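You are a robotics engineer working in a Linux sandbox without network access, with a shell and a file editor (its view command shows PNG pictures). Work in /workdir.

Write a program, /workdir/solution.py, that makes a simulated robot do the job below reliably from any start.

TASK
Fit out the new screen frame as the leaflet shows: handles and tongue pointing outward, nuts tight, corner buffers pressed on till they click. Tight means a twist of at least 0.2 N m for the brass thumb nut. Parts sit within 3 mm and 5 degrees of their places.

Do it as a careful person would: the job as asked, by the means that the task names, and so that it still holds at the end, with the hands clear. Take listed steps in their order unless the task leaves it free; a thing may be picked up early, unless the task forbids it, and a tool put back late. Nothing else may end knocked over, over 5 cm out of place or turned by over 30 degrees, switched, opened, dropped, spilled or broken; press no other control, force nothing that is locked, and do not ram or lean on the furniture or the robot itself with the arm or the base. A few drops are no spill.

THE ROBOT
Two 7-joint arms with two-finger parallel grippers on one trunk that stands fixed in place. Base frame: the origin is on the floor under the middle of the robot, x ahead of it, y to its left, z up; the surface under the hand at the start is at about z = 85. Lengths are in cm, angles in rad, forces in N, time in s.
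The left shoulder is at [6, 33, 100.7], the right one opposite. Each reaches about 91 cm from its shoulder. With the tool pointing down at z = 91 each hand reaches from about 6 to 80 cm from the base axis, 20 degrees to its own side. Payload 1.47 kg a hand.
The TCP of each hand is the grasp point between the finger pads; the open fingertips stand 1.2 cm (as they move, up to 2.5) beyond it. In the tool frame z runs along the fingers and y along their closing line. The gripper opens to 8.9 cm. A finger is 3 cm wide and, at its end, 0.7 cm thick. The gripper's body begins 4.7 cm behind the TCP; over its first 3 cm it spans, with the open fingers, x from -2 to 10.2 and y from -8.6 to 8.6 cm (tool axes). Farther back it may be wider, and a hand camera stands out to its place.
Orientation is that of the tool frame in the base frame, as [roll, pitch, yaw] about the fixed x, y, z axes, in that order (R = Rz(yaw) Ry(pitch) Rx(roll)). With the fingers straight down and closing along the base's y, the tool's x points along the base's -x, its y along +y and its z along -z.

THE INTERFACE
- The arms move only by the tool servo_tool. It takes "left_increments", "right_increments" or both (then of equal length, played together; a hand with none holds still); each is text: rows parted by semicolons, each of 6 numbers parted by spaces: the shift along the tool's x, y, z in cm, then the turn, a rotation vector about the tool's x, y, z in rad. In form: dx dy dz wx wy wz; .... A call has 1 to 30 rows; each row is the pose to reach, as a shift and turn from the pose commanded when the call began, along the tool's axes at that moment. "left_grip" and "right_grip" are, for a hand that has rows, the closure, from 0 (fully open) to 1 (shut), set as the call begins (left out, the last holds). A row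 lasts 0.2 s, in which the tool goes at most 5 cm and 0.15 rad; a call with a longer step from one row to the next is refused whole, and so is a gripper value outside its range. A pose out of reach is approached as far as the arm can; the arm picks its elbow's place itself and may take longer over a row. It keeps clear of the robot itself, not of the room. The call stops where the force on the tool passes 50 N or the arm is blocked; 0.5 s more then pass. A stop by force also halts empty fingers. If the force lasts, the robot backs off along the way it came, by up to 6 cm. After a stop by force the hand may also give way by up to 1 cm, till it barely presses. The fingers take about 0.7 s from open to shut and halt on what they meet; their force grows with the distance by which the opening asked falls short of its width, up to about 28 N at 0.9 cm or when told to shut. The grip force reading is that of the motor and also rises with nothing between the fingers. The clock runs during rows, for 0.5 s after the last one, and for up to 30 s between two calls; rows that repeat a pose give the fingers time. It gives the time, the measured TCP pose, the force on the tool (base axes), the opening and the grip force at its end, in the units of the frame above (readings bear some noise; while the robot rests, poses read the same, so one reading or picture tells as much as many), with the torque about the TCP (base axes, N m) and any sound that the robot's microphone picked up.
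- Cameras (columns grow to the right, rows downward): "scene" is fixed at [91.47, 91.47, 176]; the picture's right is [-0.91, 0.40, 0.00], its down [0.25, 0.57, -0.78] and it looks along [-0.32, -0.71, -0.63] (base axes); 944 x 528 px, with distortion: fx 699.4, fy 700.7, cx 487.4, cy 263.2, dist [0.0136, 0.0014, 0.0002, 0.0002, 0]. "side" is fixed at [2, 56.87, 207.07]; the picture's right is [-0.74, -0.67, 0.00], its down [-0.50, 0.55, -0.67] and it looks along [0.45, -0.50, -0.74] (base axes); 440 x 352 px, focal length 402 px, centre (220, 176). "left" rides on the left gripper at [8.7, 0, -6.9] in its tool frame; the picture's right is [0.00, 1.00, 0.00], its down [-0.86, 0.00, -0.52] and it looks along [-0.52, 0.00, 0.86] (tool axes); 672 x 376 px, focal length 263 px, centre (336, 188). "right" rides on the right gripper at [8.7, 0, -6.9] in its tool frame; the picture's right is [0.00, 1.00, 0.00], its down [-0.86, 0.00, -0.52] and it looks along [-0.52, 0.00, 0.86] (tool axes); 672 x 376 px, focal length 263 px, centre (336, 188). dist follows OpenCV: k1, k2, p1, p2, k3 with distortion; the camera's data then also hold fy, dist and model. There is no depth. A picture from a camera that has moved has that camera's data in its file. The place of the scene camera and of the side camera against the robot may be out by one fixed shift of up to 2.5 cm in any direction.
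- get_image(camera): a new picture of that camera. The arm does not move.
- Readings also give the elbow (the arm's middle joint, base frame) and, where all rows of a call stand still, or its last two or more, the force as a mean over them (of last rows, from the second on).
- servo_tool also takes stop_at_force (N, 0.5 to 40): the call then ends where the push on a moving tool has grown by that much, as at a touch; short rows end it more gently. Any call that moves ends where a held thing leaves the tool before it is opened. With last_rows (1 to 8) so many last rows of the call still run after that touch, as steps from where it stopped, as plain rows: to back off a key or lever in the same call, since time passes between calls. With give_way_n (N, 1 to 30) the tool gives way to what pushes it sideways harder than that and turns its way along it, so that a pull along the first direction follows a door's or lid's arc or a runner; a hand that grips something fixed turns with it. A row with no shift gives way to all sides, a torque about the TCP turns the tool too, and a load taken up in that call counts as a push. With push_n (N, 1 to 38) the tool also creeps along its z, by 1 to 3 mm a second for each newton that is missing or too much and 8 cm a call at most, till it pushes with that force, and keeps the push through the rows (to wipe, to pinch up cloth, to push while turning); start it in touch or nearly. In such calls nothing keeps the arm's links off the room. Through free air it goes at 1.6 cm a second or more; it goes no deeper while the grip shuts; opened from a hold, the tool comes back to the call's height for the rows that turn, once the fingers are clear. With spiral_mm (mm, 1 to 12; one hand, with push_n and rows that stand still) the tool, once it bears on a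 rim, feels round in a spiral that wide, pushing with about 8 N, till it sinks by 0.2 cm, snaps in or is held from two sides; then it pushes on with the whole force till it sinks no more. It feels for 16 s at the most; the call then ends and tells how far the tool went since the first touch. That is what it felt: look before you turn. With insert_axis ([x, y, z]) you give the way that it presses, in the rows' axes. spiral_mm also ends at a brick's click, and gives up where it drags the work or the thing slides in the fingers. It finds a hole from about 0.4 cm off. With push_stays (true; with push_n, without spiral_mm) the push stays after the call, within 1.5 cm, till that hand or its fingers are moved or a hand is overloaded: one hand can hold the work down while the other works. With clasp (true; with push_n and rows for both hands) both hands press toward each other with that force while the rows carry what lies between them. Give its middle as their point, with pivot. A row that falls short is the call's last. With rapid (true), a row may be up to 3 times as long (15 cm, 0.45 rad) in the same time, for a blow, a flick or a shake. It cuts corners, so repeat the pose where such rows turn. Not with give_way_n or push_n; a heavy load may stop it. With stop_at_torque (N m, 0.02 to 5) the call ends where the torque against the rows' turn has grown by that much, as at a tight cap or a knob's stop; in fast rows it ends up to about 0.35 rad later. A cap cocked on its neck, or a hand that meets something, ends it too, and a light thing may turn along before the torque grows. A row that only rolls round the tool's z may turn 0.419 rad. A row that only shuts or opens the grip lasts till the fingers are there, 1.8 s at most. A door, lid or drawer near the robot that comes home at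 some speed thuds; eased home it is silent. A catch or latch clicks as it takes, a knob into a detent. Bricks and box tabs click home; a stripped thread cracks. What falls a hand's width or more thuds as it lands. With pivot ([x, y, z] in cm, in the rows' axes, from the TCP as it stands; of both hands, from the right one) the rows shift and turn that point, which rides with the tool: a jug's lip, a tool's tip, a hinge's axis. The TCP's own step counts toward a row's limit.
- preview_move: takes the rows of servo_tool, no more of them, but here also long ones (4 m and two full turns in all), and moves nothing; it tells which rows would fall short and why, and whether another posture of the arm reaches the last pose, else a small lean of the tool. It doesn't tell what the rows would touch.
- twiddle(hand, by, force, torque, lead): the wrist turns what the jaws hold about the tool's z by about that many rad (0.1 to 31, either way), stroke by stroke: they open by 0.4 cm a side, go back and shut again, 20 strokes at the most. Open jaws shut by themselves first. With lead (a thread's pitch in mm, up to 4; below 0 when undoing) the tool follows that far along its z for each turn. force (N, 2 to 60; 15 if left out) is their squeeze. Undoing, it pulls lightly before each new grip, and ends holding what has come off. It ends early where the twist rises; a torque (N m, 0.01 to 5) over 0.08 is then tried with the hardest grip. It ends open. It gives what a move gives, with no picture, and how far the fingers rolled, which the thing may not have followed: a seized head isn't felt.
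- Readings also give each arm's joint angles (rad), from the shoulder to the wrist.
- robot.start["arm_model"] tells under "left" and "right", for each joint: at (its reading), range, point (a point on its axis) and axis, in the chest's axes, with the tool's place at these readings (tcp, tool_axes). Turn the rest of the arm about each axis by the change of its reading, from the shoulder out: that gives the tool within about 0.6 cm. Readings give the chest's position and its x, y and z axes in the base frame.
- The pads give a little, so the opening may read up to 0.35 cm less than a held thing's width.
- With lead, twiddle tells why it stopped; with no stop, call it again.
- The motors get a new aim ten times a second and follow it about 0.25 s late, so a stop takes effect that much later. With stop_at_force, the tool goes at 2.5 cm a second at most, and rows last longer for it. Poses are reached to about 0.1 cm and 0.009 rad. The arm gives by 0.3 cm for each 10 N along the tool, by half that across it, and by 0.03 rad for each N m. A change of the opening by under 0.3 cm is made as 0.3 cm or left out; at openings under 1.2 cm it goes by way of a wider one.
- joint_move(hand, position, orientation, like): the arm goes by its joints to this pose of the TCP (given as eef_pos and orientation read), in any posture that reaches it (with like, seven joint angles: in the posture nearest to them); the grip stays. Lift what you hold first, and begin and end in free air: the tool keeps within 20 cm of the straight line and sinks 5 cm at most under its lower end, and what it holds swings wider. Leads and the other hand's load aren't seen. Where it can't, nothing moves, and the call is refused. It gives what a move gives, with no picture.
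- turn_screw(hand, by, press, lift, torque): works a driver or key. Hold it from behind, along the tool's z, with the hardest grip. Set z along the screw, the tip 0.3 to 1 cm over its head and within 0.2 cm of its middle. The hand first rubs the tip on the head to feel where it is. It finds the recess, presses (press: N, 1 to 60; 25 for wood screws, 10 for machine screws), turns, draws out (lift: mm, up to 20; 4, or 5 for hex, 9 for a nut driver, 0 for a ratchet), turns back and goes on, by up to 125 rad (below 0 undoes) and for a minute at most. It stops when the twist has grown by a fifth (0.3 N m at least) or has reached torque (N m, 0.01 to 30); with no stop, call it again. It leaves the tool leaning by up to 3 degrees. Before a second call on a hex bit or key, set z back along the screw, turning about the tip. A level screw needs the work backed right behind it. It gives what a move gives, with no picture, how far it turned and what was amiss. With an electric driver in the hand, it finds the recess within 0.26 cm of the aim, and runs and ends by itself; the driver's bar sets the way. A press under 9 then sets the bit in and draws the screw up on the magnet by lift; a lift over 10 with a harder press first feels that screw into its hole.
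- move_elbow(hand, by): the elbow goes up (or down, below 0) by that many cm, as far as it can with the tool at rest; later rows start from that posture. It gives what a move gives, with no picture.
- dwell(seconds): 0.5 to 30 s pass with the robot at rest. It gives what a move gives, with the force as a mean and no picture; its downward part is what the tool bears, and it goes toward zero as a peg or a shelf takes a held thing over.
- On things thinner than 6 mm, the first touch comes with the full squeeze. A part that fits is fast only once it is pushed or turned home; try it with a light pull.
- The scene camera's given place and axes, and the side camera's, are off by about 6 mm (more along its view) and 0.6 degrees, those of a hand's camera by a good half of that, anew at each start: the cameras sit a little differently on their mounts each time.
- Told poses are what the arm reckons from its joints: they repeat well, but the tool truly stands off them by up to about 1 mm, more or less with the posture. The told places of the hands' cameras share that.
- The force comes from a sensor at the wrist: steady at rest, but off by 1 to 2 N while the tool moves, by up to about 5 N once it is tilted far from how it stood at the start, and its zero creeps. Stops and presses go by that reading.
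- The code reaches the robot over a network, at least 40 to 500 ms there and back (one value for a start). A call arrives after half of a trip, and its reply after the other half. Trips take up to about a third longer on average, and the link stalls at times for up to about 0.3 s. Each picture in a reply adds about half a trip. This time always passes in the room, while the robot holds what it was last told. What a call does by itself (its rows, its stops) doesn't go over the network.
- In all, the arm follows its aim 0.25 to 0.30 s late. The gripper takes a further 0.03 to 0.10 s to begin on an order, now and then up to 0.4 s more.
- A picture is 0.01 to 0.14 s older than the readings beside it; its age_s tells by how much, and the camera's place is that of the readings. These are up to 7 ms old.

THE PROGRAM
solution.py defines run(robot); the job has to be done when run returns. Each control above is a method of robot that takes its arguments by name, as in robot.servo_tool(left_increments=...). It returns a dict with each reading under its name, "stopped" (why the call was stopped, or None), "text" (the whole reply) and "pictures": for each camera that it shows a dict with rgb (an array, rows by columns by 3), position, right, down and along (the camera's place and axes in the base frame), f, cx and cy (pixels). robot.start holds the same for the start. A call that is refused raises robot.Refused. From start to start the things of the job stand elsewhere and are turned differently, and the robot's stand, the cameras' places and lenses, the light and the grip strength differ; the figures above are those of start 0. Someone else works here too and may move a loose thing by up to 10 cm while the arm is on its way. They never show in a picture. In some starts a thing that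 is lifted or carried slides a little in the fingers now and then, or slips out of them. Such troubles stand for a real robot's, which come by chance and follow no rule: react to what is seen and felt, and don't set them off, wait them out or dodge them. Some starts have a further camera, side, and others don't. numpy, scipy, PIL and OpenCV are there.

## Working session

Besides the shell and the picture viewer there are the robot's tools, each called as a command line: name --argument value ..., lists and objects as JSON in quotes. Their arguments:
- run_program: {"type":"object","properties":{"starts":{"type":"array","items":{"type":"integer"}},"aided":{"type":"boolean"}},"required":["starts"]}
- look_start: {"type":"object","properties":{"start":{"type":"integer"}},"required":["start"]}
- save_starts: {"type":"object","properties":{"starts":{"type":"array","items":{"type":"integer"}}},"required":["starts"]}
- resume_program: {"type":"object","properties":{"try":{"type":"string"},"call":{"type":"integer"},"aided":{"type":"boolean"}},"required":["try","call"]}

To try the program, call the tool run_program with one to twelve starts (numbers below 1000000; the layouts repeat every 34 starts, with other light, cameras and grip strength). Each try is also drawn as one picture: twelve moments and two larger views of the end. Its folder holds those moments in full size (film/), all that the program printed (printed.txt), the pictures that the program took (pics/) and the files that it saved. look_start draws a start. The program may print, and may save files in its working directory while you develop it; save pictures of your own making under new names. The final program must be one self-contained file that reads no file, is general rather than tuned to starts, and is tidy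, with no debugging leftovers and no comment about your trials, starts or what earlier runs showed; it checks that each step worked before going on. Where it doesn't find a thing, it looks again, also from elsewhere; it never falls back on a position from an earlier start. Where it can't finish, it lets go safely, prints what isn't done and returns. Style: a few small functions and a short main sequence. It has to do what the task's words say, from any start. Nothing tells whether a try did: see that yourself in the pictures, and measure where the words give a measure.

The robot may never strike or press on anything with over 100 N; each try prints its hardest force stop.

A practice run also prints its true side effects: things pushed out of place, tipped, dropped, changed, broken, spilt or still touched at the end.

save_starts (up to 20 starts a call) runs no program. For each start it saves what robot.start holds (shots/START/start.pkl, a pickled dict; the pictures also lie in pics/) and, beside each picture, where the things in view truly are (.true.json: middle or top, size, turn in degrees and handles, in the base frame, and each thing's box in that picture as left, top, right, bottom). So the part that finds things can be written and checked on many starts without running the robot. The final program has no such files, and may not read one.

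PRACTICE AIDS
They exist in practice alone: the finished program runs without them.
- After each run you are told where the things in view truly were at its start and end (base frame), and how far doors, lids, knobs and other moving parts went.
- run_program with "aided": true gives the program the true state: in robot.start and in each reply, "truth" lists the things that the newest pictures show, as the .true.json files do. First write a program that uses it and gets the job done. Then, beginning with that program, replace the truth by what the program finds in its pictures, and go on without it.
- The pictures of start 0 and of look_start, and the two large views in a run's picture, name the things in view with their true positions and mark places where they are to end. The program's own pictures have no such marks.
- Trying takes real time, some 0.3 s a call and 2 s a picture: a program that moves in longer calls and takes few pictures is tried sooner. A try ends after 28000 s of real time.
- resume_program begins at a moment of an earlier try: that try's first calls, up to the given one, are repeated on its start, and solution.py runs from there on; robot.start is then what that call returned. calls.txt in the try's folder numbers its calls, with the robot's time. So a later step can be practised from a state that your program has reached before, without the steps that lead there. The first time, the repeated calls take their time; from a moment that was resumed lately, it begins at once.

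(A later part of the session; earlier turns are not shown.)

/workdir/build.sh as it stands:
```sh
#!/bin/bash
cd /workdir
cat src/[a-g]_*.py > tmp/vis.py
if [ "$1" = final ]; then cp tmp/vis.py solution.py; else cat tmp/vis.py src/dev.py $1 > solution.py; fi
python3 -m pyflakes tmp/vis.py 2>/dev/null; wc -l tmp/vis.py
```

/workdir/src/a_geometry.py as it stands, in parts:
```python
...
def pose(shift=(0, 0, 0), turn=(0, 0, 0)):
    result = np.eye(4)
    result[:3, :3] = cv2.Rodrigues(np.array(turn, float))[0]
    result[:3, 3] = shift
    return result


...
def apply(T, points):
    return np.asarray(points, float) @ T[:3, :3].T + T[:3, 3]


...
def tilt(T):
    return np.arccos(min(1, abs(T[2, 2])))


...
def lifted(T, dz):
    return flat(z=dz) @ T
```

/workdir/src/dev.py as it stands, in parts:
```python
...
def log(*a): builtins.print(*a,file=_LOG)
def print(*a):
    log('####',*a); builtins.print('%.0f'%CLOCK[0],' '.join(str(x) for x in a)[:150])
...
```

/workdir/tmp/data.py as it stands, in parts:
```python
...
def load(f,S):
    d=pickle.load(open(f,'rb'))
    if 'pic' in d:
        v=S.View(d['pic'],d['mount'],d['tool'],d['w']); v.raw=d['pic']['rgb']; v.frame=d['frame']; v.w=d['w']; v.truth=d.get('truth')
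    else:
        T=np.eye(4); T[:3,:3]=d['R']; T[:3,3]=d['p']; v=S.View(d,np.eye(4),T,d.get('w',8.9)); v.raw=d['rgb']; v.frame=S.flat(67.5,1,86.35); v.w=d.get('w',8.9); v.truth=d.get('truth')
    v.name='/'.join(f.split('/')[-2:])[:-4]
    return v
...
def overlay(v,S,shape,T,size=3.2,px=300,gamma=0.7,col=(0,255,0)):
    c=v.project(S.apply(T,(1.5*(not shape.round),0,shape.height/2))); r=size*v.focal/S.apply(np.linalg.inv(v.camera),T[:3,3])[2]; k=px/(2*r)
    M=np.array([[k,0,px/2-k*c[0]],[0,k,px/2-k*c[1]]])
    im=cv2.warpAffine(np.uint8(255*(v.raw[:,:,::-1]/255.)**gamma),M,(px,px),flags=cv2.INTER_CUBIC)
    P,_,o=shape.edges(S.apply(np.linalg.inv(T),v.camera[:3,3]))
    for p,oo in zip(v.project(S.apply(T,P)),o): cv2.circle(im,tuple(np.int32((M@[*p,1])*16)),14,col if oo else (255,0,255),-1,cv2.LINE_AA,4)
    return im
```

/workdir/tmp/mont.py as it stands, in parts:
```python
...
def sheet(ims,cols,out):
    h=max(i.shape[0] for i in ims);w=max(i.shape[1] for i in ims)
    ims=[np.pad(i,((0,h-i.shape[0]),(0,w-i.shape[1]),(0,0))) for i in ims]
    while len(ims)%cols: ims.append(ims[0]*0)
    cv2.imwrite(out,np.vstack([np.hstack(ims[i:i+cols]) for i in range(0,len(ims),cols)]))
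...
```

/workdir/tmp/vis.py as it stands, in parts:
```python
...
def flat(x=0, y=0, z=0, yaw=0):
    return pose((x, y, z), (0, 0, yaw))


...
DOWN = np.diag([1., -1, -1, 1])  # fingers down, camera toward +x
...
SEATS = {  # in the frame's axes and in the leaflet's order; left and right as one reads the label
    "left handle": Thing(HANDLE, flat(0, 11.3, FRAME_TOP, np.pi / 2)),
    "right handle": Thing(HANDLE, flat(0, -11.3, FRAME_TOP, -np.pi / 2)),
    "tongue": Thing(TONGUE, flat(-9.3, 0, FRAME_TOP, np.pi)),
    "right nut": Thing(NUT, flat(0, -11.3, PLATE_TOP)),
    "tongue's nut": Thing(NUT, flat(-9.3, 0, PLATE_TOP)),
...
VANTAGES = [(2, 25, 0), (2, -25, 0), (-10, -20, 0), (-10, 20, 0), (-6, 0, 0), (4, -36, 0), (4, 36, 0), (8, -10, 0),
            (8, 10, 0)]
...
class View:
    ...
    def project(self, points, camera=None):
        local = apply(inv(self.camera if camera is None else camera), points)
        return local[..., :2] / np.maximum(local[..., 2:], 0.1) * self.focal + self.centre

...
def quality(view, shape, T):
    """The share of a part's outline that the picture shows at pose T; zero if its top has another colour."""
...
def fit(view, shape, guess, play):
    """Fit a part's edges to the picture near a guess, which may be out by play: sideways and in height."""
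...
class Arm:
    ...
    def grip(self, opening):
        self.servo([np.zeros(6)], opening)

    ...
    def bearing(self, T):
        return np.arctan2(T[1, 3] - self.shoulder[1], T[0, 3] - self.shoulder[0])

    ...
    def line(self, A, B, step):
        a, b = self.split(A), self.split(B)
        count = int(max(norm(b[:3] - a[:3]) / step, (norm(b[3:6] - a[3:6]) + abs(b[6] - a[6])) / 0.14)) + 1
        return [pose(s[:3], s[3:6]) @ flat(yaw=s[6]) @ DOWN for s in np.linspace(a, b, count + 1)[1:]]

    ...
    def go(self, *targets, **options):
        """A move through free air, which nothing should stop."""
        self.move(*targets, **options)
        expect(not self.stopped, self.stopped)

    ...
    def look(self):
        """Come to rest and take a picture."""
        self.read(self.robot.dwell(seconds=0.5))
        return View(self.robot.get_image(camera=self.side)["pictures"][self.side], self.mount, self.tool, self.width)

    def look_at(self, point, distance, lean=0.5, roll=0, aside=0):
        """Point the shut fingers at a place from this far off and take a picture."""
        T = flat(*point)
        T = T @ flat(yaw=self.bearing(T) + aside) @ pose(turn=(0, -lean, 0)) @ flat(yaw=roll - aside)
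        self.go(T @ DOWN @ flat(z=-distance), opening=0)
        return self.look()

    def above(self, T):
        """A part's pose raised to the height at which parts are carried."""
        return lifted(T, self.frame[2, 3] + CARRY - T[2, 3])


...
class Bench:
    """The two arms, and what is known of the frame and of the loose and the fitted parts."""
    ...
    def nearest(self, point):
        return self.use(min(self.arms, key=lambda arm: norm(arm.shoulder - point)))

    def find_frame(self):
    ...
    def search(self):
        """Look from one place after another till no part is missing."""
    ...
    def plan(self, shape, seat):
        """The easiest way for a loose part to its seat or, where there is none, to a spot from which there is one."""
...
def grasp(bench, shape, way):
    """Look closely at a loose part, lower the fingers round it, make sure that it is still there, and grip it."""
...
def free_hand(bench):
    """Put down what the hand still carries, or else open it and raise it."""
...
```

```bash
cd /workdir && cat tmp/mont.py tmp/data.py | head -60; python3 - <<'EOF'
import pickle,numpy as np,cv2
d='runs/021_start35/'
ims=[]
for n in ['v015_l_look_at','v019_l_look_at','v023_l_look_at','v027_l_align']:
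    p=pickle.load(open(d+n+'.pkl','rb')); ims.append(p['pic']['rgb'][...,::-1])
cv2.imwrite('tmp/m.png',np.vstack([np.hstack(ims[:2]),np.hstack(ims[2:])]))
print([t for t in pickle.load(open(d+'v023_l_look_at.pkl','rb'))['truth'] if 'handle' in t['name']])
EOF
```

```text
import sys,pickle,cv2,numpy as np
def load(f):
    if f.endswith('.pkl'):
        d=pickle.load(open(f,'rb')); return d.get('pic',d)['rgb'][:,:,::-1]
    return cv2.imread(f)
def sheet(ims,cols,out):
    h=max(i.shape[0] for i in ims);w=max(i.shape[1] for i in ims)
    ims=[np.pad(i,((0,h-i.shape[0]),(0,w-i.shape[1]),(0,0))) for i in ims]
    while len(ims)%cols: ims.append(ims[0]*0)
    cv2.imwrite(out,np.vstack([np.hstack(ims[i:i+cols]) for i in range(0,len(ims),cols)]))
if __name__=='__main__':
    out,cols,sc=sys.argv[1],int(sys.argv[2]),float(sys.argv[3])
    ims=[]
    for f in sys.argv[4:]:
        im=cv2.resize(load(f),None,fx=sc,fy=sc,interpolation=cv2.INTER_CUBIC if sc>1 else cv2.INTER_AREA)
        cv2.putText(im,'/'.join(f.split('/')[-2:])[4:-4],(3,14),0,0.5,(0,255,255),1)
        ims.append(im)
    sheet(ims,cols,out)
import sys,glob,pickle,numpy as np
def load(f,S):
    d=pickle.load(open(f,'rb'))
    if 'pic' in d:
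        v=S.View(d['pic'],d['mount'],d['tool'],d['w']); v.raw=d['pic']['rgb']; v.frame=d['frame']; v.w=d['w']; v.truth=d.get('truth')
    else:
        T=np.eye(4); T[:3,:3]=d['R']; T[:3,3]=d['p']; v=S.View(d,np.eye(4),T,d.get('w',8.9)); v.raw=d['rgb']; v.frame=S.flat(67.5,1,86.35); v.w=d.get('w',8.9); v.truth=d.get('truth')
    v.name='/'.join(f.split('/')[-2:])[:-4]
    return v
import cv2
def overlay(v,S,shape,T,size=3.2,px=300,gamma=0.7,col=(0,255,0)):
    c=v.project(S.apply(T,(1.5*(not shape.round),0,shape.height/2))); r=size*v.focal/S.apply(np.linalg.inv(v.camera),T[:3,3])[2]; k=px/(2*r)
    M=np.array([[k,0,px/2-k*c[0]],[0,k,px/2-k*c[1]]])
    im=cv2.warpAffine(np.uint8(255*(v.raw[:,:,::-1]/255.)**gamma),M,(px,px),flags=cv2.INTER_CUBIC)
    P,_,o=shape.edges(S.apply(np.linalg.inv(T),v.camera[:3,3]))
    for p,oo in zip(v.project(S.apply(T,P)),o): cv2.circle(im,tuple(np.int32((M@[*p,1])*16)),14,col if oo else (255,0,255),-1,cv2.LINE_AA,4)
    return im
[{'name': 'screen handle', 'centre': [67.4, 15.2, 89.0], 'size': [7.2, 10.0, 1.2], 'yaw': 93.0, 'tilt': 41, 'foot_top_z': [86.2, 91.8]}, {'name': 'screen handle', 'centre': [74.0, 22.2, 87.6], 'size': [7.2, 10.0, 1.2], 'yaw': -90.0, 'tilt': 0, 'foot_top_z': [87.0, 88.2]}]
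```

View /workdir/tmp/m.png

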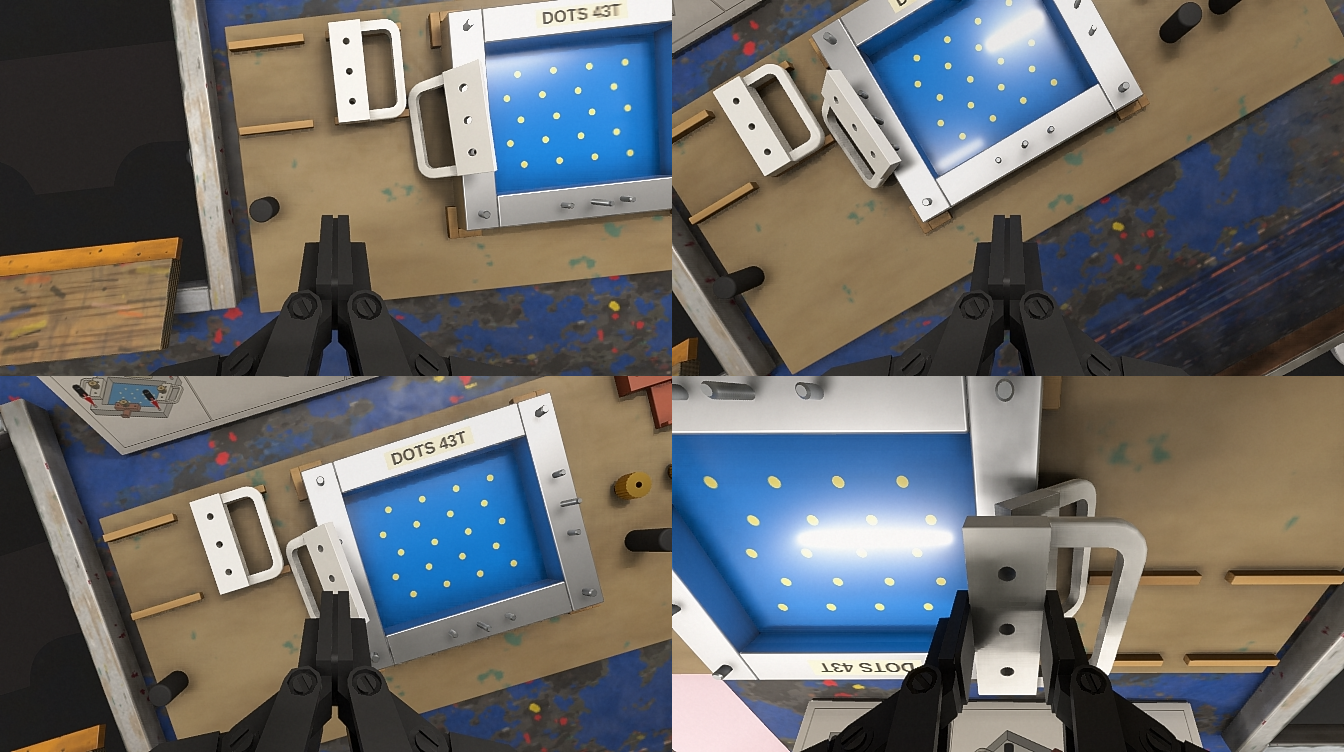

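```bash
cd /workdir && for s in 36 37 39 43; do echo "--- $s"; grep -B6 -A1 "Trying again" runs/021_start$s/log.txt | grep -v "^--" | cut -c1-150; done
```

```text
--- 36
 320.6 r grasp<install            p [ 67.03 -24.9   95.5 ] e [-0.03  0.06 -0.02] r 0.006 f [ 0.3 -0.5 -0.6] mz -0.01 w 4.25 q3 0.0 q7 0.1  
   [v032_r_grasp]
      locate nut q 1.00 [ 66.85 -24.99  85.87] d [-0.22 -0.03 -0.48] [-0.002 -0.001 -0.   ] truth [67.0, -25.0, 87.0] yaw -90.0 tilt 0
 325.8 r grasp<install            p [ 67.08 -25.03  89.13] e [ 0.04 -0.05  0.01] r 0.002 f [ 0.  -0.7 -0.2] mz 0.00 w 4.25 q3 0.0 q7 0.1  
   [v033_r_grasp]
      locate nut NONE q 0.00 [ 67.05 -24.98  86.23]
#### Trying again: the nut has moved
 328.8 r grip<release             p [ 67.08 -25.03  89.16] e [-0.01  0.   -0.01] r 0.000 f [-0.1 -0.6 -0.4] mz 0.00 w 5.25 q3 0.0 q7 0.1  
 345.1 r grasp<install            p [ 67.02 -18.95  89.09] e [-0.05  0.   -0.03] r 0.004 f [ 0.4 -0.6  0. ] mz -0.01 w 4.25 q3 0.2 q7 -1.3  
   [v036_r_grasp]
      locate nut q 0.82 [ 67.07 -18.96  86.23] d [ 0.01 -0.01 -0.  ] [-0.001  0.003 -0.   ] truth [67.0, -19.0, 87.0] yaw -90.0 tilt 0
 348.5 r grip<grasp               p [ 67.   -18.95  89.07] e [ 0.    0.   -0.01] r 0.000 f [-0.2 -0.9 -0.2] mz 0.00 w 2.66 q3 0.2 q7 -1.3  
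   [v037_r_grasp]
      locate nut NONE q 0.75 [ 67.07 -18.95  86.24]
#### Trying again: the nut is not in the grip
 351.4 r grip<release             p [ 67.01 -18.95  89.08] e [0.01 0.   0.01] r 0.000 f [-0.1 -0.8 -0.3] mz -0.01 w 3.59 q3 0.2 q7 -1.3  
 367.6 r grasp<install            p [ 67.05 -19.    89.17] e [-0.01 -0.05  0.05] r 0.006 f [-0.1 -1.  -0.5] mz -0.01 w 4.14 q3 0.2 q7 -1.3  
   [v040_r_grasp]
      locate nut q 0.77 [ 67.07 -18.97  86.23] d [ 0.   -0.01 -0.  ] [-0.003  0.001 -0.   ] truth [67.0, -19.0, 87.0] yaw -90.0 tilt 0
 370.8 r grip<grasp               p [ 67.05 -19.    89.16] e [ 0.    0.   -0.02] r 0.000 f [-0.2 -0.8 -0.2] mz 0.00 w 2.66 q3 0.2 q7 -1.3  
   [v041_r_grasp]
      locate nut NONE q 0.73 [ 67.07 -18.95  86.24]
#### Trying again: the nut is not in the grip
 373.6 r grip<release             p [ 67.05 -19.    89.16] e [0. 0. 0.] r 0.000 f [-0.1 -0.7 -0.3] mz -0.01 w 3.59 q3 0.2 q7 -1.3  
--- 37
   [v052_r_grasp]
      locate buffer q 1.00 [ 61.03 -18.97  86.29] d [-0.01  0.07 -0.  ] [ 0.004 -0.004  0.   ] truth [61.0, -18.9, 87.8] yaw -90.0 tilt 1
 642.6 r carry<fit_part           p [ 60.22 -19.21  96.52] e [ 0.04 -0.05 -0.1 ] r 0.002 f [-0.1  0.  -0.7] mz -0.01 w 2.28 q3 0.2 q7 -0.0  
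 644.6 r carry<fit_part           p [ 76.11 -10.43  96.56] e [ 0.06 -0.01 -0.07] r 0.004 f [-0.2  0.1 -0.3] mz -0.04 w 2.28 q3 0.2 q7 0.1  
   [v053_r_align]
      locate buffer NONE q 0.72 [ 76.9  -10.29  92.6 ]
#### Trying again: the buffer has shifted in the fingers
 647.5 r carry<put_down           p [ 76.07 -10.44  96.64] e [-0.    0.01  0.01] r 0.000 f [-0.1  0.2 -0.6] mz -0.03 w 2.28 q3 0.2 q7 0.1  
--- 39
      locate nut q 1.00 [67.41 12.36 92.53] d [-0.    0.   -0.01] [ 0.002 -0.013 -0.   ] truth [67.5, 12.3, 93.3] yaw -104.0 tilt 1
      frame 20 [67.488  1.044 86.455  0.002] d [-0.033  0.012  0.022  0.002]
 436.6 l lower<fit_part           p [67.54 12.25 95.1 ] e [ 0.04 -0.05  0.08] r 0.002 f [ 0.5  0.  -0.3] mz 0.01 w 2.69 q3 0.2 q7 0.1  
 438.7 l lower<fit_part           p [67.52 12.29 93.4 ] e [ 0.02 -0.01  0.85] r 0.001 f [ 1.3  0.  -3.3] mz 0.01 w 2.69 q3 0.2 q7 0.1 stopped in row 8
 440.5 l roll<screw_nut           p [67.35 12.24 93.51] e [-0.05 -0.03  0.15] r 0.004 f [ 1.   0.2 -0.2] mz 0.00 w 2.69 q3 0.6 q7 -2.1  
 441.4 l screw_nut<fit_part       p [67.33 12.18 93.83] e [-0.07 -0.09  0.17] r 0.004 f [ 0.5 -0.2 -0.5] mz -0.01 w 2.69 q3 0.6 q7 -2.1  
#### Trying again: the nut has not caught the thread
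 442.4 l carry<put_down           p [67.4  12.25 95.79] e [ 0.   -0.02  0.17] r 0.007 f [ 0.4 -0.2 -0.5] mz -0.01 w 2.69 q3 0.6 q7 -2.1  
--- 43
      frame 20 [67.538  1.089 86.503 -0.002] d [-0.013  0.111 -0.007 -0.002]
      locate nut q 0.98 [ 67.41 -10.26  89.76] d [-0.1  -0.05 -0.14] [ 0.005 -0.013  0.   ] truth [67.5, -10.3, 90.6] yaw -97.0 tilt 0
== plan nut right cost 1.7 lean 0 [ 67.  -25.   86.3] tw -0.1 -> [58.3  1.  89.9] tw -0.1 cpu 0.2
 283.2 r grasp<install            p [ 66.96 -25.01  95.59] e [-0.07  0.02 -0.01] r 0.006 f [-0.2  0.5 -0.3] mz 0.02 w 4.25 q3 0.0 q7 0.1  
   [v032_r_grasp]
      locate nut NONE q 0.00 [ 67.04 -25.03  86.28]
#### Trying again: the nut is no longer there
 285.7 r grip<release             p [ 66.98 -25.05  95.56] e [0.   0.   0.01] r 0.000 f [-0.3  0.5 -0.3] mz 0.02 w 5.23 q3 0.0 q7 0.1  
 407.5 r grasp<install            p [ 67.01 -18.99  89.12] e [-0.04  0.02 -0.08] r 0.004 f [-0.2  0.5 -0.3] mz 0.01 w 4.25 q3 0.3 q7 -1.2  
   [v040_r_grasp]
      locate nut q 0.80 [ 67.08 -19.03  86.31] d [ 0.03 -0.03 -0.  ] [-0.     0.005  0.   ] truth [67.0, -19.0, 87.0] yaw -90.0 tilt 0
 409.9 r grip<grasp               p [ 67.02 -18.97  89.14] e [ 0.    0.   -0.01] r 0.000 f [-0.3  0.7 -0.4] mz 0.01 w 2.69 q3 0.3 q7 -1.2  
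   [v041_r_grasp]
      locate nut NONE q 0.75 [ 67.06 -19.01  86.31]
#### Trying again: the nut is not in the grip
 412.2 r grip<release             p [ 67.02 -18.97  89.14] e [0. 0. 0.] r 0.000 f [-0.3  0.5 -0.4] mz 0.01 w 3.72 q3 0.3 q7 -1.2  
```

```bash
cd /workdir && cat > tmp/show_hold.py <<'EOF'
import sys; sys.path.insert(0,'tmp')
import vis as S, data, mont, numpy as np, cv2
ims=[]
for f,sh,p in [('021_start36/v037_r_grasp',S.NUT,(67.07,-18.95,86.24)),('021_start36/v041_r_grasp',S.NUT,(67.07,-18.95,86.24)),('021_start43/v041_r_grasp',S.NUT,(67.06,-19.01,86.31)),('021_start37/v053_r_align',S.BUFFER,(76.9,-10.29,92.6))]:
    v=data.load('runs/'+f+'.pkl',S); T=S.fit(v,sh,S.flat(*p),(1,0.005) if sh is S.NUT else (0.005,0.5))
    print(T[:3,3],S.quality(v,sh,T),[t for t in v.truth if sh.name in t['name']][:1])
    ims.append(data.overlay(v,S,sh,T,size=2.8,px=330))
mont.sheet(ims,4,'tmp/m.png')
EOF
python3 tmp/show_hold.py
python3 - <<'EOF'
import glob,re,collections,numpy as np
q=collections.defaultdict(list)
for f in glob.glob('/workdir/runs/02[01]_*/log.txt'):
    last=''
    for l in open(f):
        m=re.match(r'\s+\[v\d+_._(\w+)\]',l)
        if m: last=m.group(1)+':'+prev
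        m=re.match(r'\s*[\d.]+ . (\w+)',l)
        if m: prev=m.group(1)
        m=re.match(r'\s+locate (\w+) (NONE )?q ([\d.]+)',l)
        if m: q[(m.group(1),last)].append(float(m.group(3)))
for k in sorted(q): print(k,len(q[k]),np.sort(q[k])[:7],np.median(q[k]))
EOF
```

```text
[ 67.07554245 -18.94743866  86.24000381] 0.7441860465116279 [{'name': 'brass thumb nut', 'centre': [67.0, -19.0, 87.0], 'size': [2.7, 2.7, 1.6], 'yaw': -90.0, 'tilt': 0, 'foot_top_z': [86.2, 87.8]}]
[ 67.09692682 -18.96122388  86.24008946] 0.7045454545454546 [{'name': 'brass thumb nut', 'centre': [67.0, -19.0, 87.0], 'size': [2.7, 2.7, 1.6], 'yaw': -90.0, 'tilt': 1, 'foot_top_z': [86.2, 87.8]}]
[ 67.08472524 -19.04023986  86.31020511] 0.75 [{'name': 'brass thumb nut', 'centre': [67.0, -19.0, 87.0], 'size': [2.7, 2.7, 1.6], 'yaw': -90.0, 'tilt': 0, 'foot_top_z': [86.2, 87.8]}]
[ 76.89817717 -10.29080953  92.56678144] 0.8 [{'name': 'corner buffer', 'centre': [76.9, 12.3, 90.2], 'size': [2.4, 2.4, 3.2], 'yaw': -105.0, 'tilt': 0, 'foot_top_z': [88.6, 91.8]}]
('buffer', 'align:carry') 49 [0.72 0.85 0.86 0.86 0.86 0.86 0.86] 0.93
('buffer', 'fit_part:release') 48 [0.98 1.   1.   1.   1.   1.   1.  ] 1.0
('buffer', 'grasp:grasp') 100 [0.   0.92 0.92 0.94 0.96 0.96 0.96] 1.0
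('buffer', 'grasp:grip') 49 [0.86 0.88 0.89 0.93 0.93 0.93 0.93] 1.0
('buffer', 'look_at:look_at') 57 [0.9 1.  1.  1.  1.  1.  1. ] 1.0
('handle', 'align:carry') 30 [0.86 0.89 0.89 0.91 0.92 0.92 0.92] 0.93
('handle', 'fit_part:release') 24 [0.89 0.89 0.89 0.89 0.9  0.9  0.9 ] 0.93
('handle', 'grasp:grasp') 63 [0.71 0.75 0.85 0.86 0.86 0.88 0.89] 0.95
('handle', 'grasp:grip') 31 [0.77 0.82 0.83 0.85 0.87 0.88 0.89] 0.94
('handle', 'look_at:look_at') 53 [0.63 0.63 0.63 0.65 0.65 0.65 0.66] 0.89
('nut', 'align:carry') 37 [0.85 0.86 0.86 0.86 0.88 0.89 0.89] 0.93
('nut', 'fit_part:release') 36 [0.93 0.93 0.93 0.93 0.93 0.95 0.95] 0.98
('nut', 'grasp:grasp') 109 [0.   0.   0.   0.77 0.8  0.8  0.82] 1.0
('nut', 'grasp:grip') 52 [0.73 0.75 0.75 0.77 0.77 0.77 0.77] 0.95
('nut', 'look_at:look_at') 54 [0.84 0.84 0.86 0.86 0.86 0.88 0.88] 0.95
('tongue', 'align:carry') 12 [0.86 0.9  0.95 0.95 0.97 0.97 0.97] 0.97
('tongue', 'fit_part:release') 12 [0.88 0.92 0.93 0.95 0.95 0.96 0.96] 0.96
('tongue', 'grasp:grasp') 26 [0.96 0.97 0.97 0.98 0.98 0.98 0.98] 1.0
('tongue', 'grasp:grip') 13 [0.95 0.95 0.96 0.96 0.96 0.97 0.97] 0.97
('tongue', 'look_at:look_at') 14 [0.66 0.66 0.69 0.73 0.74 0.75 0.87] 0.875
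```

View /workdir/tmp/m.png

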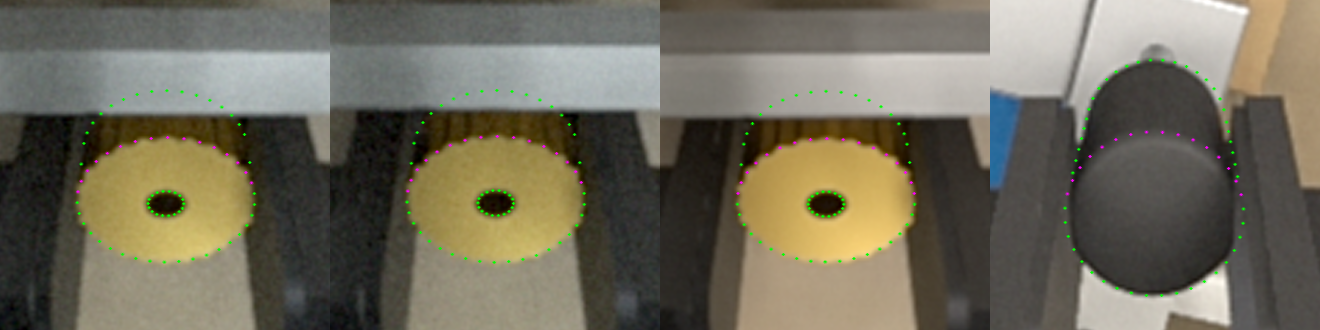

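```bash
cd /workdir && cat > tmp/x_drop.py <<'EOF'

def run(robot):
    try: _exp(robot)
    except Exception: log(traceback.format_exc()); raise
def _exp(robot):
    rng=np.random.default_rng(int(abs(robot.start['left_eef_pos'][0])*1000))
    bench=Bench(robot); bench.find_frame(); bench.search()
    order=[s for s in SEATS.values()][::-1]
    drops=[]
    for seat in order:
        try:
            free_hand(bench)
            home=bench.arm.frame@seat.pose
            way=bench.plan(seat.shape,home)
            grasp(bench,seat.shape,way); arm=way.arm
            A,B=arm.above(way.start),arm.above(way.end)
            path=[A@way.grip]+arm.line(A@way.grip,B@way.grip,0.5)
            k=int(len(path)*rng.uniform(0.35,1.0)); T=path[min(k,len(path)-1)]
            forced=seat.shape.round and rng.random()<0.5
            if forced:
                part=T@inv(way.grip); part=flat(*part[:3,3]); part[0,3]=min(part[0,3],68)
                T=part@flat(yaw=arm.bearing(part)+rng.uniform(-0.6,0.6))@pose(turn=(0,-min(1.0,tilt(way.grip)+rng.uniform(0.6,1.0)),0))@DOWN@flat(z=-3.2)
            arm.go(A@way.grip,step=1.5); arm.go(T)
            arm.load=None; arm.grip(min(8.9,seat.shape.opening+1)); arm.go(lifted(arm.aim,5))
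            v=arm.look(); p=(T@inv(way.grip))[:3,3]
            c=[t for t in v.truth if seat.shape.name in t['name']]
            t=min(c,key=lambda t:norm(np.array(t['centre'][:2])-p[:2])) if c else None
            log('DROP',seat.shape.name,'forced' if forced else 'natural',p.round(1),t and (t['centre'],t['yaw'],t['tilt']))
        except Setback as e: print('x',e)
    free_hand(bench)
    seen={}
    for place in VANTAGES:
        point=apply(bench.arm.frame,place); v=bench.nearest(point).look_at(point,21)
        for t in v.truth:
            if any(n in t['name'] for n in ('handle','tongue','nut','buffer')) and 'centre' in t: seen[tuple(t['centre'])]=t
    for c,t in sorted(seen.items(),key=lambda kv:kv[0][1]):
        log('FINAL',t['name'],c,t['yaw'],t['tilt'])
        if t['tilt']>4 and c[2]>84:
            arm=bench.nearest(np.array(c))
            for st in ((13,0.5,0,0),(12,0.45,1.6,0.9),(12,0.45,-1.6,-0.9)):
                try: arm.look_at(np.array(c),*st)
                except Setback as e: log('x',e)
EOF
./build.sh tmp/x_drop.py
```

```text
767 tmp/vis.py
```

run_program --starts '[34,38,41,42,44]' --aided true

```text
start 34: the program ran to its end; ended at 414 s after 276 calls; force stops 0; side effects: none; picture: runs/022_start34/film.png
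truly, at the start (base frame, cm): screen handle middle [74.0, 32.5, 87.6], turned -90.0 degrees; screen handle middle [74.0, 22.2, 87.6], turned -90.0 degrees; register tongue middle [75.8, -25.0, 86.8], turned 180.0 degrees; brass thumb nut middle [67.0, -19.0, 87.0], turned -90.0 degrees; brass thumb nut middle [67.0, -25.0, 87.0], turned -90.0 degrees; brass thumb nut middle [67.0, -31.0, 87.0], turned -90.0 degrees; corner buffer middle [61.0, 34.5, 87.8], turned -90.0 degrees; corner buffer middle [61.0, -19.0, 87.8], turned -90.0 degrees; corner buffer middle [61.0, -25.0, 87.8], turned -90.0 degrees; corner buffer middle [61.0, -31.0, 87.8], turned -90.0 degrees; front panel of the first station middle [42.7, -68.2, 85.0], its own corners [[38.8, -52.5, 85.0], [38.4, -82.5, 85.0], [49.0, -84.9, 85.0], [50.2, -53.1, 85.0]], 100% lying open; first near register stop middle [19.2, -69.6, 84.3], slid to 0.0 (shut -4.0, open 4.0); middle panel of the first station middle [58.9, -69.7, 85.0], its own corners [[55.0, -54.2, 85.0], [54.7, -84.0, 85.0], [65.1, -86.0, 85.0], [66.4, -55.0, 85.0]], 100% lying open
truly, at the end (base frame, cm): screen handle middle [69.5, 6.7, 87.0], turned -91.0 degrees; screen handle middle [67.2, 17.3, 88.5], turned 106.0 degrees; register tongue middle [66.8, -13.8, 89.0], turned -179.0 degrees; brass thumb nut middle [67.0, -19.0, 87.0], turned -90.0 degrees; brass thumb nut middle [64.0, -14.3, 87.0], turned -137.0 degrees; brass thumb nut middle [54.5, 1.0, 87.0], turned -53.0 degrees; corner buffer middle [59.5, 25.5, 87.4], turned 80.0 degrees; corner buffer middle [57.6, -14.4, 87.4], turned -97.0 degrees; corner buffer middle [70.1, -3.4, 88.0], turned -72.0 degrees; corner buffer middle [69.3, -20.4, 87.8], turned -80.0 degrees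; small squeegee middle [53.7, 57.0, 88.4], turned -90.0 degrees; screen parts board middle [65.0, 1.0, 86.0], turned -90.0 degrees; new screen frame middle [67.5, 1.0, 88.3], turned -90.0 degrees; sample screen middle [72.5, 57.0, 86.3], turned -90.0 degrees; front panel of the first station middle [42.7, -68.2, 85.0], its own corners [[38.8, -52.5, 85.0], [38.4, -82.5, 85.0], [49.0, -84.9, 85.0], [50.2, -53.1, 85.0]], 100% lying open; first near wing screw middle [18.8, -69.6, 87.5], turned to 0.0 degrees (shut 0.0, open 180.0)
truly, parts that move: first near register stop slides from -40 (shut) to 40 (open) mm: 0 at the start, 0 to 0 on the way, 0 at the end; first near wing screw turns from 0 (shut) to 180 (open) degrees: 0 at the start, 0 to 0 on the way, 0 at the end
216 x the fingers met something

start 38: the program ran to its end; ended at 537 s after 305 calls; force stops 0; side effects: none; picture: runs/022_start38/film.png
truly, at the start (base frame, cm): screen handle middle [74.0, 32.5, 87.6], turned -90.0 degrees; screen handle middle [74.0, 22.2, 87.6], turned -90.0 degrees; register tongue middle [75.8, -25.0, 86.8], turned 180.0 degrees; brass thumb nut middle [67.0, -19.0, 87.0], turned -90.0 degrees; brass thumb nut middle [67.0, -25.0, 87.0], turned -90.0 degrees; brass thumb nut middle [67.0, -31.0, 87.0], turned -90.0 degrees; corner buffer middle [61.0, 34.5, 87.8], turned -90.0 degrees; corner buffer middle [61.0, -19.0, 87.8], turned -90.0 degrees; corner buffer middle [61.0, -25.0, 87.8], turned -90.0 degrees; corner buffer middle [61.0, -31.0, 87.8], turned -90.0 degrees; front panel of the first station middle [42.7, -68.2, 85.0], its own corners [[38.8, -52.5, 85.0], [38.4, -82.5, 85.0], [49.0, -84.9, 85.0], [50.2, -53.1, 85.0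]], 100% lying open; first near register stop middle [19.2, -69.6, 84.3], slid to 0.0 (shut -4.0, open 4.0); middle panel of the first station middle [58.9, -69.7, 85.0], its own corners [[55.0, -54.2, 85.0], [54.7, -84.0, 85.0], [65.1, -86.0, 85.0], [66.4, -55.0, 85.0]], 100% lying open; screen parts board middle [65.0, 1.0, 86.0], turned -90.0 degrees; new screen frame middle [67.5, 1.0, 88.3], turned -90.0 degrees
truly, at the end (base frame, cm): screen handle middle [67.7, -7.7, 89.2], turned -85.0 degrees; screen handle middle [69.0, 18.4, 88.5], turned -173.0 degrees; register tongue middle [67.3, -17.0, 88.2], turned 175.0 degrees; brass thumb nut middle [67.5, -14.4, 87.0], turned -85.0 degrees; brass thumb nut middle [59.7, -3.3, 89.4], turned -66.0 degrees; brass thumb nut middle [56.7, -4.6, 89.4], turned -60.0 degrees; corner buffer middle [59.9, 29.5, 87.4], turned 58.0 degrees; corner buffer middle [57.3, -14.8, 87.4], turned 120.0 degrees; corner buffer middle [76.0, 10.8, 90.2], turned -61.0 degrees; corner buffer middle [70.9, -14.8, 87.4], turned -95.0 degrees; small squeegee middle [53.7, 57.0, 88.4], turned -90.0 degrees; sample screen middle [72.5, 57.0, 86.3], turned -90.0 degrees; screen parts board middle [65.0, 1.0, 86.0], turned -90.0 degrees; new screen frame middle [67.5, 1.0, 88.3], turned -90.0 degrees; front panel of the first station middle [42.7, -68.2, 85.0], its own corners [[38.8, -52.5, 85.0], [38.4, -82.5, 85.0], [49.0, -84.9, 85.0], [50.2, -53.1, 85.0]], 100% lying open; first near wing screw middle [18.8, -69.6, 87.5], turned to 0.0 degrees (shut 0.0, open 180.0)
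truly, parts that move: first near register stop slides from -40 (shut) to 40 (open) mm: 0 at the start, 0 to 0 on the way, 0 at the end; first near wing screw turns from 0 (shut) to 180 (open) degrees: 0 at the start, 0 to 0 on the way, 0 at the end

start 41: the program ran to its end; ended at 572 s after 305 calls; force stops 0; side effects: none; picture: runs/022_start41/film.png
truly, at the start (base frame, cm): screen handle middle [74.0, 32.5, 87.6], turned -90.0 degrees; screen handle middle [74.0, 22.2, 87.6], turned -90.0 degrees; register tongue middle [75.8, -25.0, 86.8], turned 180.0 degrees; brass thumb nut middle [67.0, -19.0, 87.0], turned -90.0 degrees; brass thumb nut middle [67.0, -25.0, 87.0], turned -90.0 degrees; brass thumb nut middle [67.0, -31.0, 87.0], turned -90.0 degrees; corner buffer middle [61.0, 34.5, 87.8], turned -90.0 degrees; corner buffer middle [61.0, -19.0, 87.8], turned -90.0 degrees; corner buffer middle [61.0, -25.0, 87.8], turned -90.0 degrees; corner buffer middle [61.0, -31.0, 87.8], turned -90.0 degrees; front panel of the first station middle [42.7, -68.2, 85.0], its own corners [[38.8, -52.5, 85.0], [38.4, -82.5, 85.0], [49.0, -84.9, 85.0], [50.2, -53.1, 85.0]], 100% lying open; first near register stop middle [19.2, -69.6, 84.3], slid to 0.0 (shut -4.0, open 4.0); middle panel of the first station middle [58.9, -69.7, 85.0], its own corners [[55.0, -54.2, 85.0], [54.7, -84.0, 85.0], [65.1, -86.0, 85.0], [66.4, -55.0, 85.0]], 100% lying open; screen parts board middle [65.0, 1.0, 86.0], turned -90.0 degrees; new screen frame middle [67.5, 1.0, 88.3], turned -90.0 degrees
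truly, at the end (base frame, cm): screen handle middle [69.9, 4.0, 87.0], turned -87.0 degrees; screen handle middle [68.8, 18.3, 88.5], turned 180.0 degrees; register tongue middle [63.9, -6.5, 88.7], turned 169.0 degrees; brass thumb nut middle [67.1, -14.3, 87.0], turned -88.0 degrees; brass thumb nut middle [62.8, -4.5, 87.2], turned -21.0 degrees; brass thumb nut middle [55.1, 0.0, 87.0], turned -71.0 degrees; corner buffer middle [57.8, 23.2, 87.4], turned -103.0 degrees; corner buffer middle [46.5, -35.3, 86.2], turned 2.0 degrees; corner buffer middle [70.5, -2.5, 88.0], turned -72.0 degrees; corner buffer middle [71.9, -16.7, 87.4], turned -28.0 degrees; small squeegee middle [53.7, 57.0, 88.4], turned -90.0 degrees; screen parts board middle [65.0, 1.0, 86.0], turned -90.0 degrees; new screen frame middle [67.5, 1.0, 88.3], turned -90.0 degrees; sample screen middle [72.5, 57.0, 86.3], turned -90.0 degrees; front panel of the first station middle [42.7, -68.2, 85.0], its own corners [[38.8, -52.5, 85.0], [38.4, -82.5, 85.0], [49.0, -84.9, 85.0], [50.2, -53.1, 85.0]], 100% lying open; first near wing screw middle [18.8, -69.6, 87.5], turned to 0.0 degrees (shut 0.0, open 180.0)
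truly, parts that move: first near register stop slides from -40 (shut) to 40 (open) mm: 0 at the start, 0 to 0 on the way, 0 at the end; first near wing screw turns from 0 (shut) to 180 (open) degrees: 0 at the start, 0 to 0 on the way, 0 at the end

start 42: the program ran to its end; ended at 452 s after 278 calls; force stops 0; side effects: none; picture: runs/022_start42/film.png
truly, at the start (base frame, cm): screen handle middle [74.0, 32.5, 87.6], turned -90.0 degrees; screen handle middle [74.0, 22.2, 87.6], turned -90.0 degrees; register tongue middle [75.8, -25.0, 86.8], turned 180.0 degrees; brass thumb nut middle [67.0, -19.0, 87.0], turned -90.0 degrees; brass thumb nut middle [67.0, -25.0, 87.0], turned -90.0 degrees; brass thumb nut middle [67.0, -31.0, 87.0], turned -90.0 degrees; corner buffer middle [61.0, 34.5, 87.8], turned -90.0 degrees; corner buffer middle [61.0, -19.0, 87.8], turned -90.0 degrees; corner buffer middle [61.0, -25.0, 87.8], turned -90.0 degrees; corner buffer middle [61.0, -31.0, 87.8], turned -90.0 degrees; small squeegee middle [53.7, 57.0, 88.4], turned -90.0 degrees; front panel of the first station middle [42.7, -68.2, 85.0], its own corners [[38.8, -52.5, 85.0], [38.4, -82.5, 85.0], [49.0, -84.9, 85.0], [50.2, -53.1, 85.0]], 100% lying open; first near wing screw middle [18.8, -69.6, 87.5], turned to 0.0 degrees (shut 0.0, open 180.0); first near register stop middle [19.2, -69.6, 84.3], slid to 0.0 (shut -4.0, open 4.0); middle panel of the first station middle [58.9, -69.7, 85.0], its own corners [[55.0, -54.2, 85.0], [54.7, -84.0, 85.0], [65.1, -86.0, 85.0], [66.4, -55.0, 85.0]], 100% lying open
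truly, at the end (base frame, cm): screen handle middle [69.1, -1.3, 87.0], turned -87.0 degrees; screen handle middle [73.5, 22.7, 87.6], turned -91.0 degrees; register tongue middle [67.6, -16.3, 88.0], turned -174.0 degrees; brass thumb nut middle [69.9, -13.2, 87.4], turned 0.0 degrees; brass thumb nut middle [64.3, -6.6, 87.2], turned -113.0 degrees; brass thumb nut middle [55.0, 1.2, 87.0], turned -61.0 degrees; corner buffer middle [54.1, 31.7, 87.8], turned -89.0 degrees; corner buffer middle [55.9, -26.7, 87.4], turned -107.0 degrees; corner buffer middle [66.1, -11.6, 90.2], turned -129.0 degrees; corner buffer middle [74.3, -15.0, 87.4], turned -9.0 degrees; new screen frame middle [67.5, 1.0, 88.3], turned -90.0 degrees; screen parts board middle [65.0, 1.0, 86.0], turned -90.0 degrees; small squeegee middle [53.7, 57.0, 88.4], turned -90.0 degrees; screen leaflet middle [96.3, 12.8, 98.3], turned -100.0 degrees; fabric panel middle [97.0, -24.2, 85.0], its own corners [[82.7, -28.9, 85.0], [111.5, -27.9, 85.0], [111.2, -16.9, 85.0], [82.3, -17.9, 85.0]], 100% lying open; sample screen middle [72.5, 57.0, 86.3], turned -90.0 degrees
truly, parts that move: first near wing screw turns from 0 (shut) to 180 (open) degrees: 0 at the start, 0 to 0 on the way, 0 at the end; first near register stop slides from -40 (shut) to 40 (open) mm: 0 at the start, 0 to 0 on the way, 0 at the end
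94 x the buffer is no longer there
295 x stopped in row 4 (left hand): the held thing left the tool; the commanded pose is now the measured one

start 44: the program ran to its end; ended at 426 s after 273 calls; force stops 0; side effects: none; picture: runs/022_start44/film.png
truly, at the start (base frame, cm): screen handle middle [74.0, 32.5, 87.6], turned -90.0 degrees; screen handle middle [74.0, 22.2, 87.6], turned -90.0 degrees; register tongue middle [75.8, -25.0, 86.8], turned 180.0 degrees; brass thumb nut middle [67.0, -19.0, 87.0], turned -90.0 degrees; brass thumb nut middle [67.0, -25.0, 87.0], turned -90.0 degrees; brass thumb nut middle [67.0, -31.0, 87.0], turned -90.0 degrees; corner buffer middle [61.0, 34.5, 87.8], turned -90.0 degrees; corner buffer middle [61.0, -19.0, 87.8], turned -90.0 degrees; corner buffer middle [61.0, -25.0, 87.8], turned -90.0 degrees; corner buffer middle [61.0, -31.0, 87.8], turned -90.0 degrees; front panel of the first station middle [42.7, -68.2, 85.0], its own corners [[38.8, -52.5, 85.0], [38.4, -82.5, 85.0], [49.0, -84.9, 85.0], [50.2, -53.1, 85.0]], 100% lying open; first near wing screw middle [18.8, -69.6, 87.5], turned to 0.0 degrees (shut 0.0, open 180.0); small squeegee middle [53.7, 57.0, 88.4], turned -90.0 degrees; first near register stop middle [19.2, -69.6, 84.3], slid to 0.0 (shut -4.0, open 4.0); middle panel of the first station middle [58.9, -69.7, 85.0], its own corners [[55.0, -54.2, 85.0], [54.7, -84.0, 85.0], [65.1, -86.0, 85.0], [66.4, -55.0, 85.0]], 100% lying open
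truly, at the end (base frame, cm): screen handle middle [70.6, 7.8, 89.2], turned -87.0 degrees; screen handle middle [67.3, 16.9, 88.5], turned 99.0 degrees; register tongue middle [67.1, -2.3, 87.0], turned 13.0 degrees; brass thumb nut middle [67.0, -19.0, 87.0], turned -90.0 degrees; brass thumb nut middle [63.9, -15.1, 87.0], turned -50.0 degrees; brass thumb nut middle [53.4, 4.2, 87.0], turned -50.0 degrees; corner buffer middle [59.8, 24.8, 87.8], turned -96.0 degrees; corner buffer middle [31.9, -15.9, 86.2], turned -11.0 degrees; corner buffer middle [61.0, -25.1, 87.8], turned -90.0 degrees; corner buffer middle [70.3, -18.5, 87.4], turned -79.0 degrees; new screen frame middle [67.5, 1.0, 88.3], turned -90.0 degrees; screen parts board middle [65.0, 1.0, 86.0], turned -90.0 degrees; screen leaflet middle [96.4, 5.4, 98.3], turned -85.0 degrees; front panel of the first station middle [42.7, -68.2, 85.0], its own corners [[38.8, -52.5, 85.0], [38.4, -82.5, 85.0], [49.0, -84.9, 85.0], [50.2, -53.1, 85.0]], 100% lying open; sample screen middle [72.5, 57.0, 86.3], turned -90.0 degrees; small squeegee middle [53.7, 57.0, 88.4], turned -90.0 degrees
truly, parts that move: first near wing screw turns from 0 (shut) to 180 (open) degrees: 0 at the start, 0 to 0 on the way, 0 at the end; first near register stop slides from -40 (shut) to 40 (open) mm: 0 at the start, 0 to 0 on the way, 0 at the end
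161 x the buffer is not in the grip
218 x the fingers met something
```

```bash
cd /workdir && for s in 34 38 41 42 44; do echo "-- $s"; grep "^DROP" runs/022_start$s/log.txt | sed 's/DROP //; s/natural/n/; s/forced/F/' | tr -s ' ' | paste -sd';' | cut -c1-700; done; python3 - <<'EOF'
import sys,glob,pickle; sys.path.insert(0,'tmp')
import vis as S, data, mont, numpy as np, cv2
ims=[]
for f in sorted(glob.glob('runs/022_*/v*look_at.pkl')):
    v=data.load(f,S)
    for t in v.truth:
        if ('buffer' in t['name'] or 'nut' in t['name']) and t['tilt']>4:
            c=np.array(t['centre']); loc=S.apply(np.linalg.inv(v.camera),c); px=v.project(c)
            if loc[2]<21 and abs(px[0]-336)<60 and 40<px[1]<200:
                r=2.6*v.focal/loc[2]; k=130/(2*r); M=np.array([[k,0,65-k*px[0]],[0,k,65-k*px[1]]])
                im=cv2.warpAffine(np.uint8(255*(v.raw[:,:,::-1]/255.)**0.6),M,(130,130),flags=cv2.INTER_CUBIC)
                cv2.putText(im,'%s %s %d'%(f[14:16],f[18:21],t['tilt']),(2,10),0,0.38,(0,255,255),1); ims.append(im)
print(len(ims)); mont.sheet(ims[:50],10,'tmp/m.png')
EOF
```

```text
-- 34
buffer F [58.6 14.7 92.4] ([59.5, 25.5, 87.4], 80.0, 91);buffer F [ 59.6 -14.4 92.5] ([57.6, -14.4, 87.4], -97.0, 91);buffer n [ 69. -20.4 92.7] ([69.3, -20.4, 87.8], -80.0, 0);buffer n [70. -3.5 92.6] ([70.1, -3.4, 88.0], -72.0, 0);nut n [54.6 1.1 92.7] ([54.5, 1.0, 87.0], -53.0, 0);nut F [ 63. -14.1 92.9] ([64.0, -14.3, 87.0], -137.0, 0);tongue n [ 69. -13.1 92.7] ([66.8, -13.7, 89.0], -179.0, 35);handle n [70.2 8.4 92.6] ([69.5, 6.7, 87.0], -91.0, 0);handle n [68.4 14. 92.6] ([67.2, 17.3, 88.5], 106.0, 12)
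-- 38
buffer F [60.1 26.3 92.4] ([59.9, 29.5, 87.4], 58.0, 91);buffer F [ 60.1 -15.7 92.4] ([57.3, -14.8, 87.4], 120.0, 91);buffer F [ 68.3 -16. 91.8] ([70.1, -13.7, 87.4], -60.0, 91);buffer n [76.2 11. 92.6] ([76.0, 10.8, 90.2], -61.0, 0);nut n [56.8 -4.5 92.7] ([56.7, -4.6, 89.4], -60.0, 0);nut n [59.7 -3.3 92.7] ([59.7, -3.3, 89.4], -66.0, 0);nut F [ 67.2 -14.2 92.9] ([67.6, -14.3, 87.0], -85.0, 0);tongue n [ 69.4 -13.5 92.7] ([67.3, -16.9, 88.2], 175.0, 22);handle n [67.9 -7.8 92.6] ([67.7, -7.7, 89.2], -85.0, 41);handle n [71. 18.7 92.6] ([69.0, 18.4, 88.5], -173.0, 10)
-- 41
buffer F [59.7 22.6 92.5] ([57.8, 23.2, 87.4], -103.0, 91);buffer F [ 59.3 -13.1 92.4] ([61.0, -25.0, 87.8], -90.0, 0);buffer F [ 68.3 -11.3 91.8] ([71.9, -16.7, 87.4], -28.0, 91);buffer n [70.5 -2.5 92.6] ([70.5, -2.5, 88.0], -72.0, 0);nut n [55.1 0.1 92.6] ([55.1, 0.0, 87.0], -71.0, 0);nut F [61. -7.7 92.9] ([62.8, -4.5, 87.2], -21.0, 180);nut n [ 67.3 -14.1 92.6] ([67.1, -14.3, 87.0], -88.0, 0);tongue n [66.4 -9.6 92.6] ([63.9, -6.5, 88.7], 169.0, 25);handle n [69.9 6. 92.7] ([69.9, 4.0, 87.0], -87.0, 0);handle n [70.8 18.2 92.7] ([68.8, 18.3, 88.5], 180.0, 10)
-- 42
buffer F [ 59.4 -13.6 92.4] ([61.0, -25.0, 87.8], -90.0, 0);buffer F [ 68.2 -11.9 91.8] ([74.3, -15.0, 87.4], -9.0, 91);buffer F [ 66.7 -11.4 91.1] ([66.1, -11.6, 90.2], -129.0, 0);nut F [54.4 0.9 92.8] ([55.0, 1.2, 87.0], -61.0, 0);nut n [60.8 -6.6 92.6] ([64.3, -6.6, 87.2], -113.0, 180);nut n [ 67.5 -11.7 92.6] ([69.9, -13.2, 87.4], 0.0, 90);tongue n [ 70.2 -14.6 92.6] ([67.6, -16.3, 88.0], -173.0, 22);handle n [69.1 0.6 92.6] ([69.1, -1.3, 87.0], -87.0, 0)
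-- 44
buffer n [59.8 24.9 92.6] ([59.8, 24.8, 87.8], -96.0, 0);buffer F [ 58.7 -11.2 92.5] ([61.0, -25.0, 87.8], -90.0, 0);buffer F [ 68.3 -18.9 91.8] ([70.3, -18.5, 87.4], -79.0, 91);nut n [53.4 4.2 92.7] ([53.4, 4.2, 87.0], -50.0, 0);nut F [ 63.8 -16.3 92.9] ([64.1, -15.9, 87.0], -46.0, 0);tongue n [61.5 -3.5 92.7] ([67.1, -2.3, 87.0], 13.0, 180);handle n [70.4 9.8 92.6] ([70.6, 7.8, 89.2], -87.0, 0);handle n [68.2 13.5 92.6] ([67.3, 16.9, 88.5], 99.0, 14)
25
```

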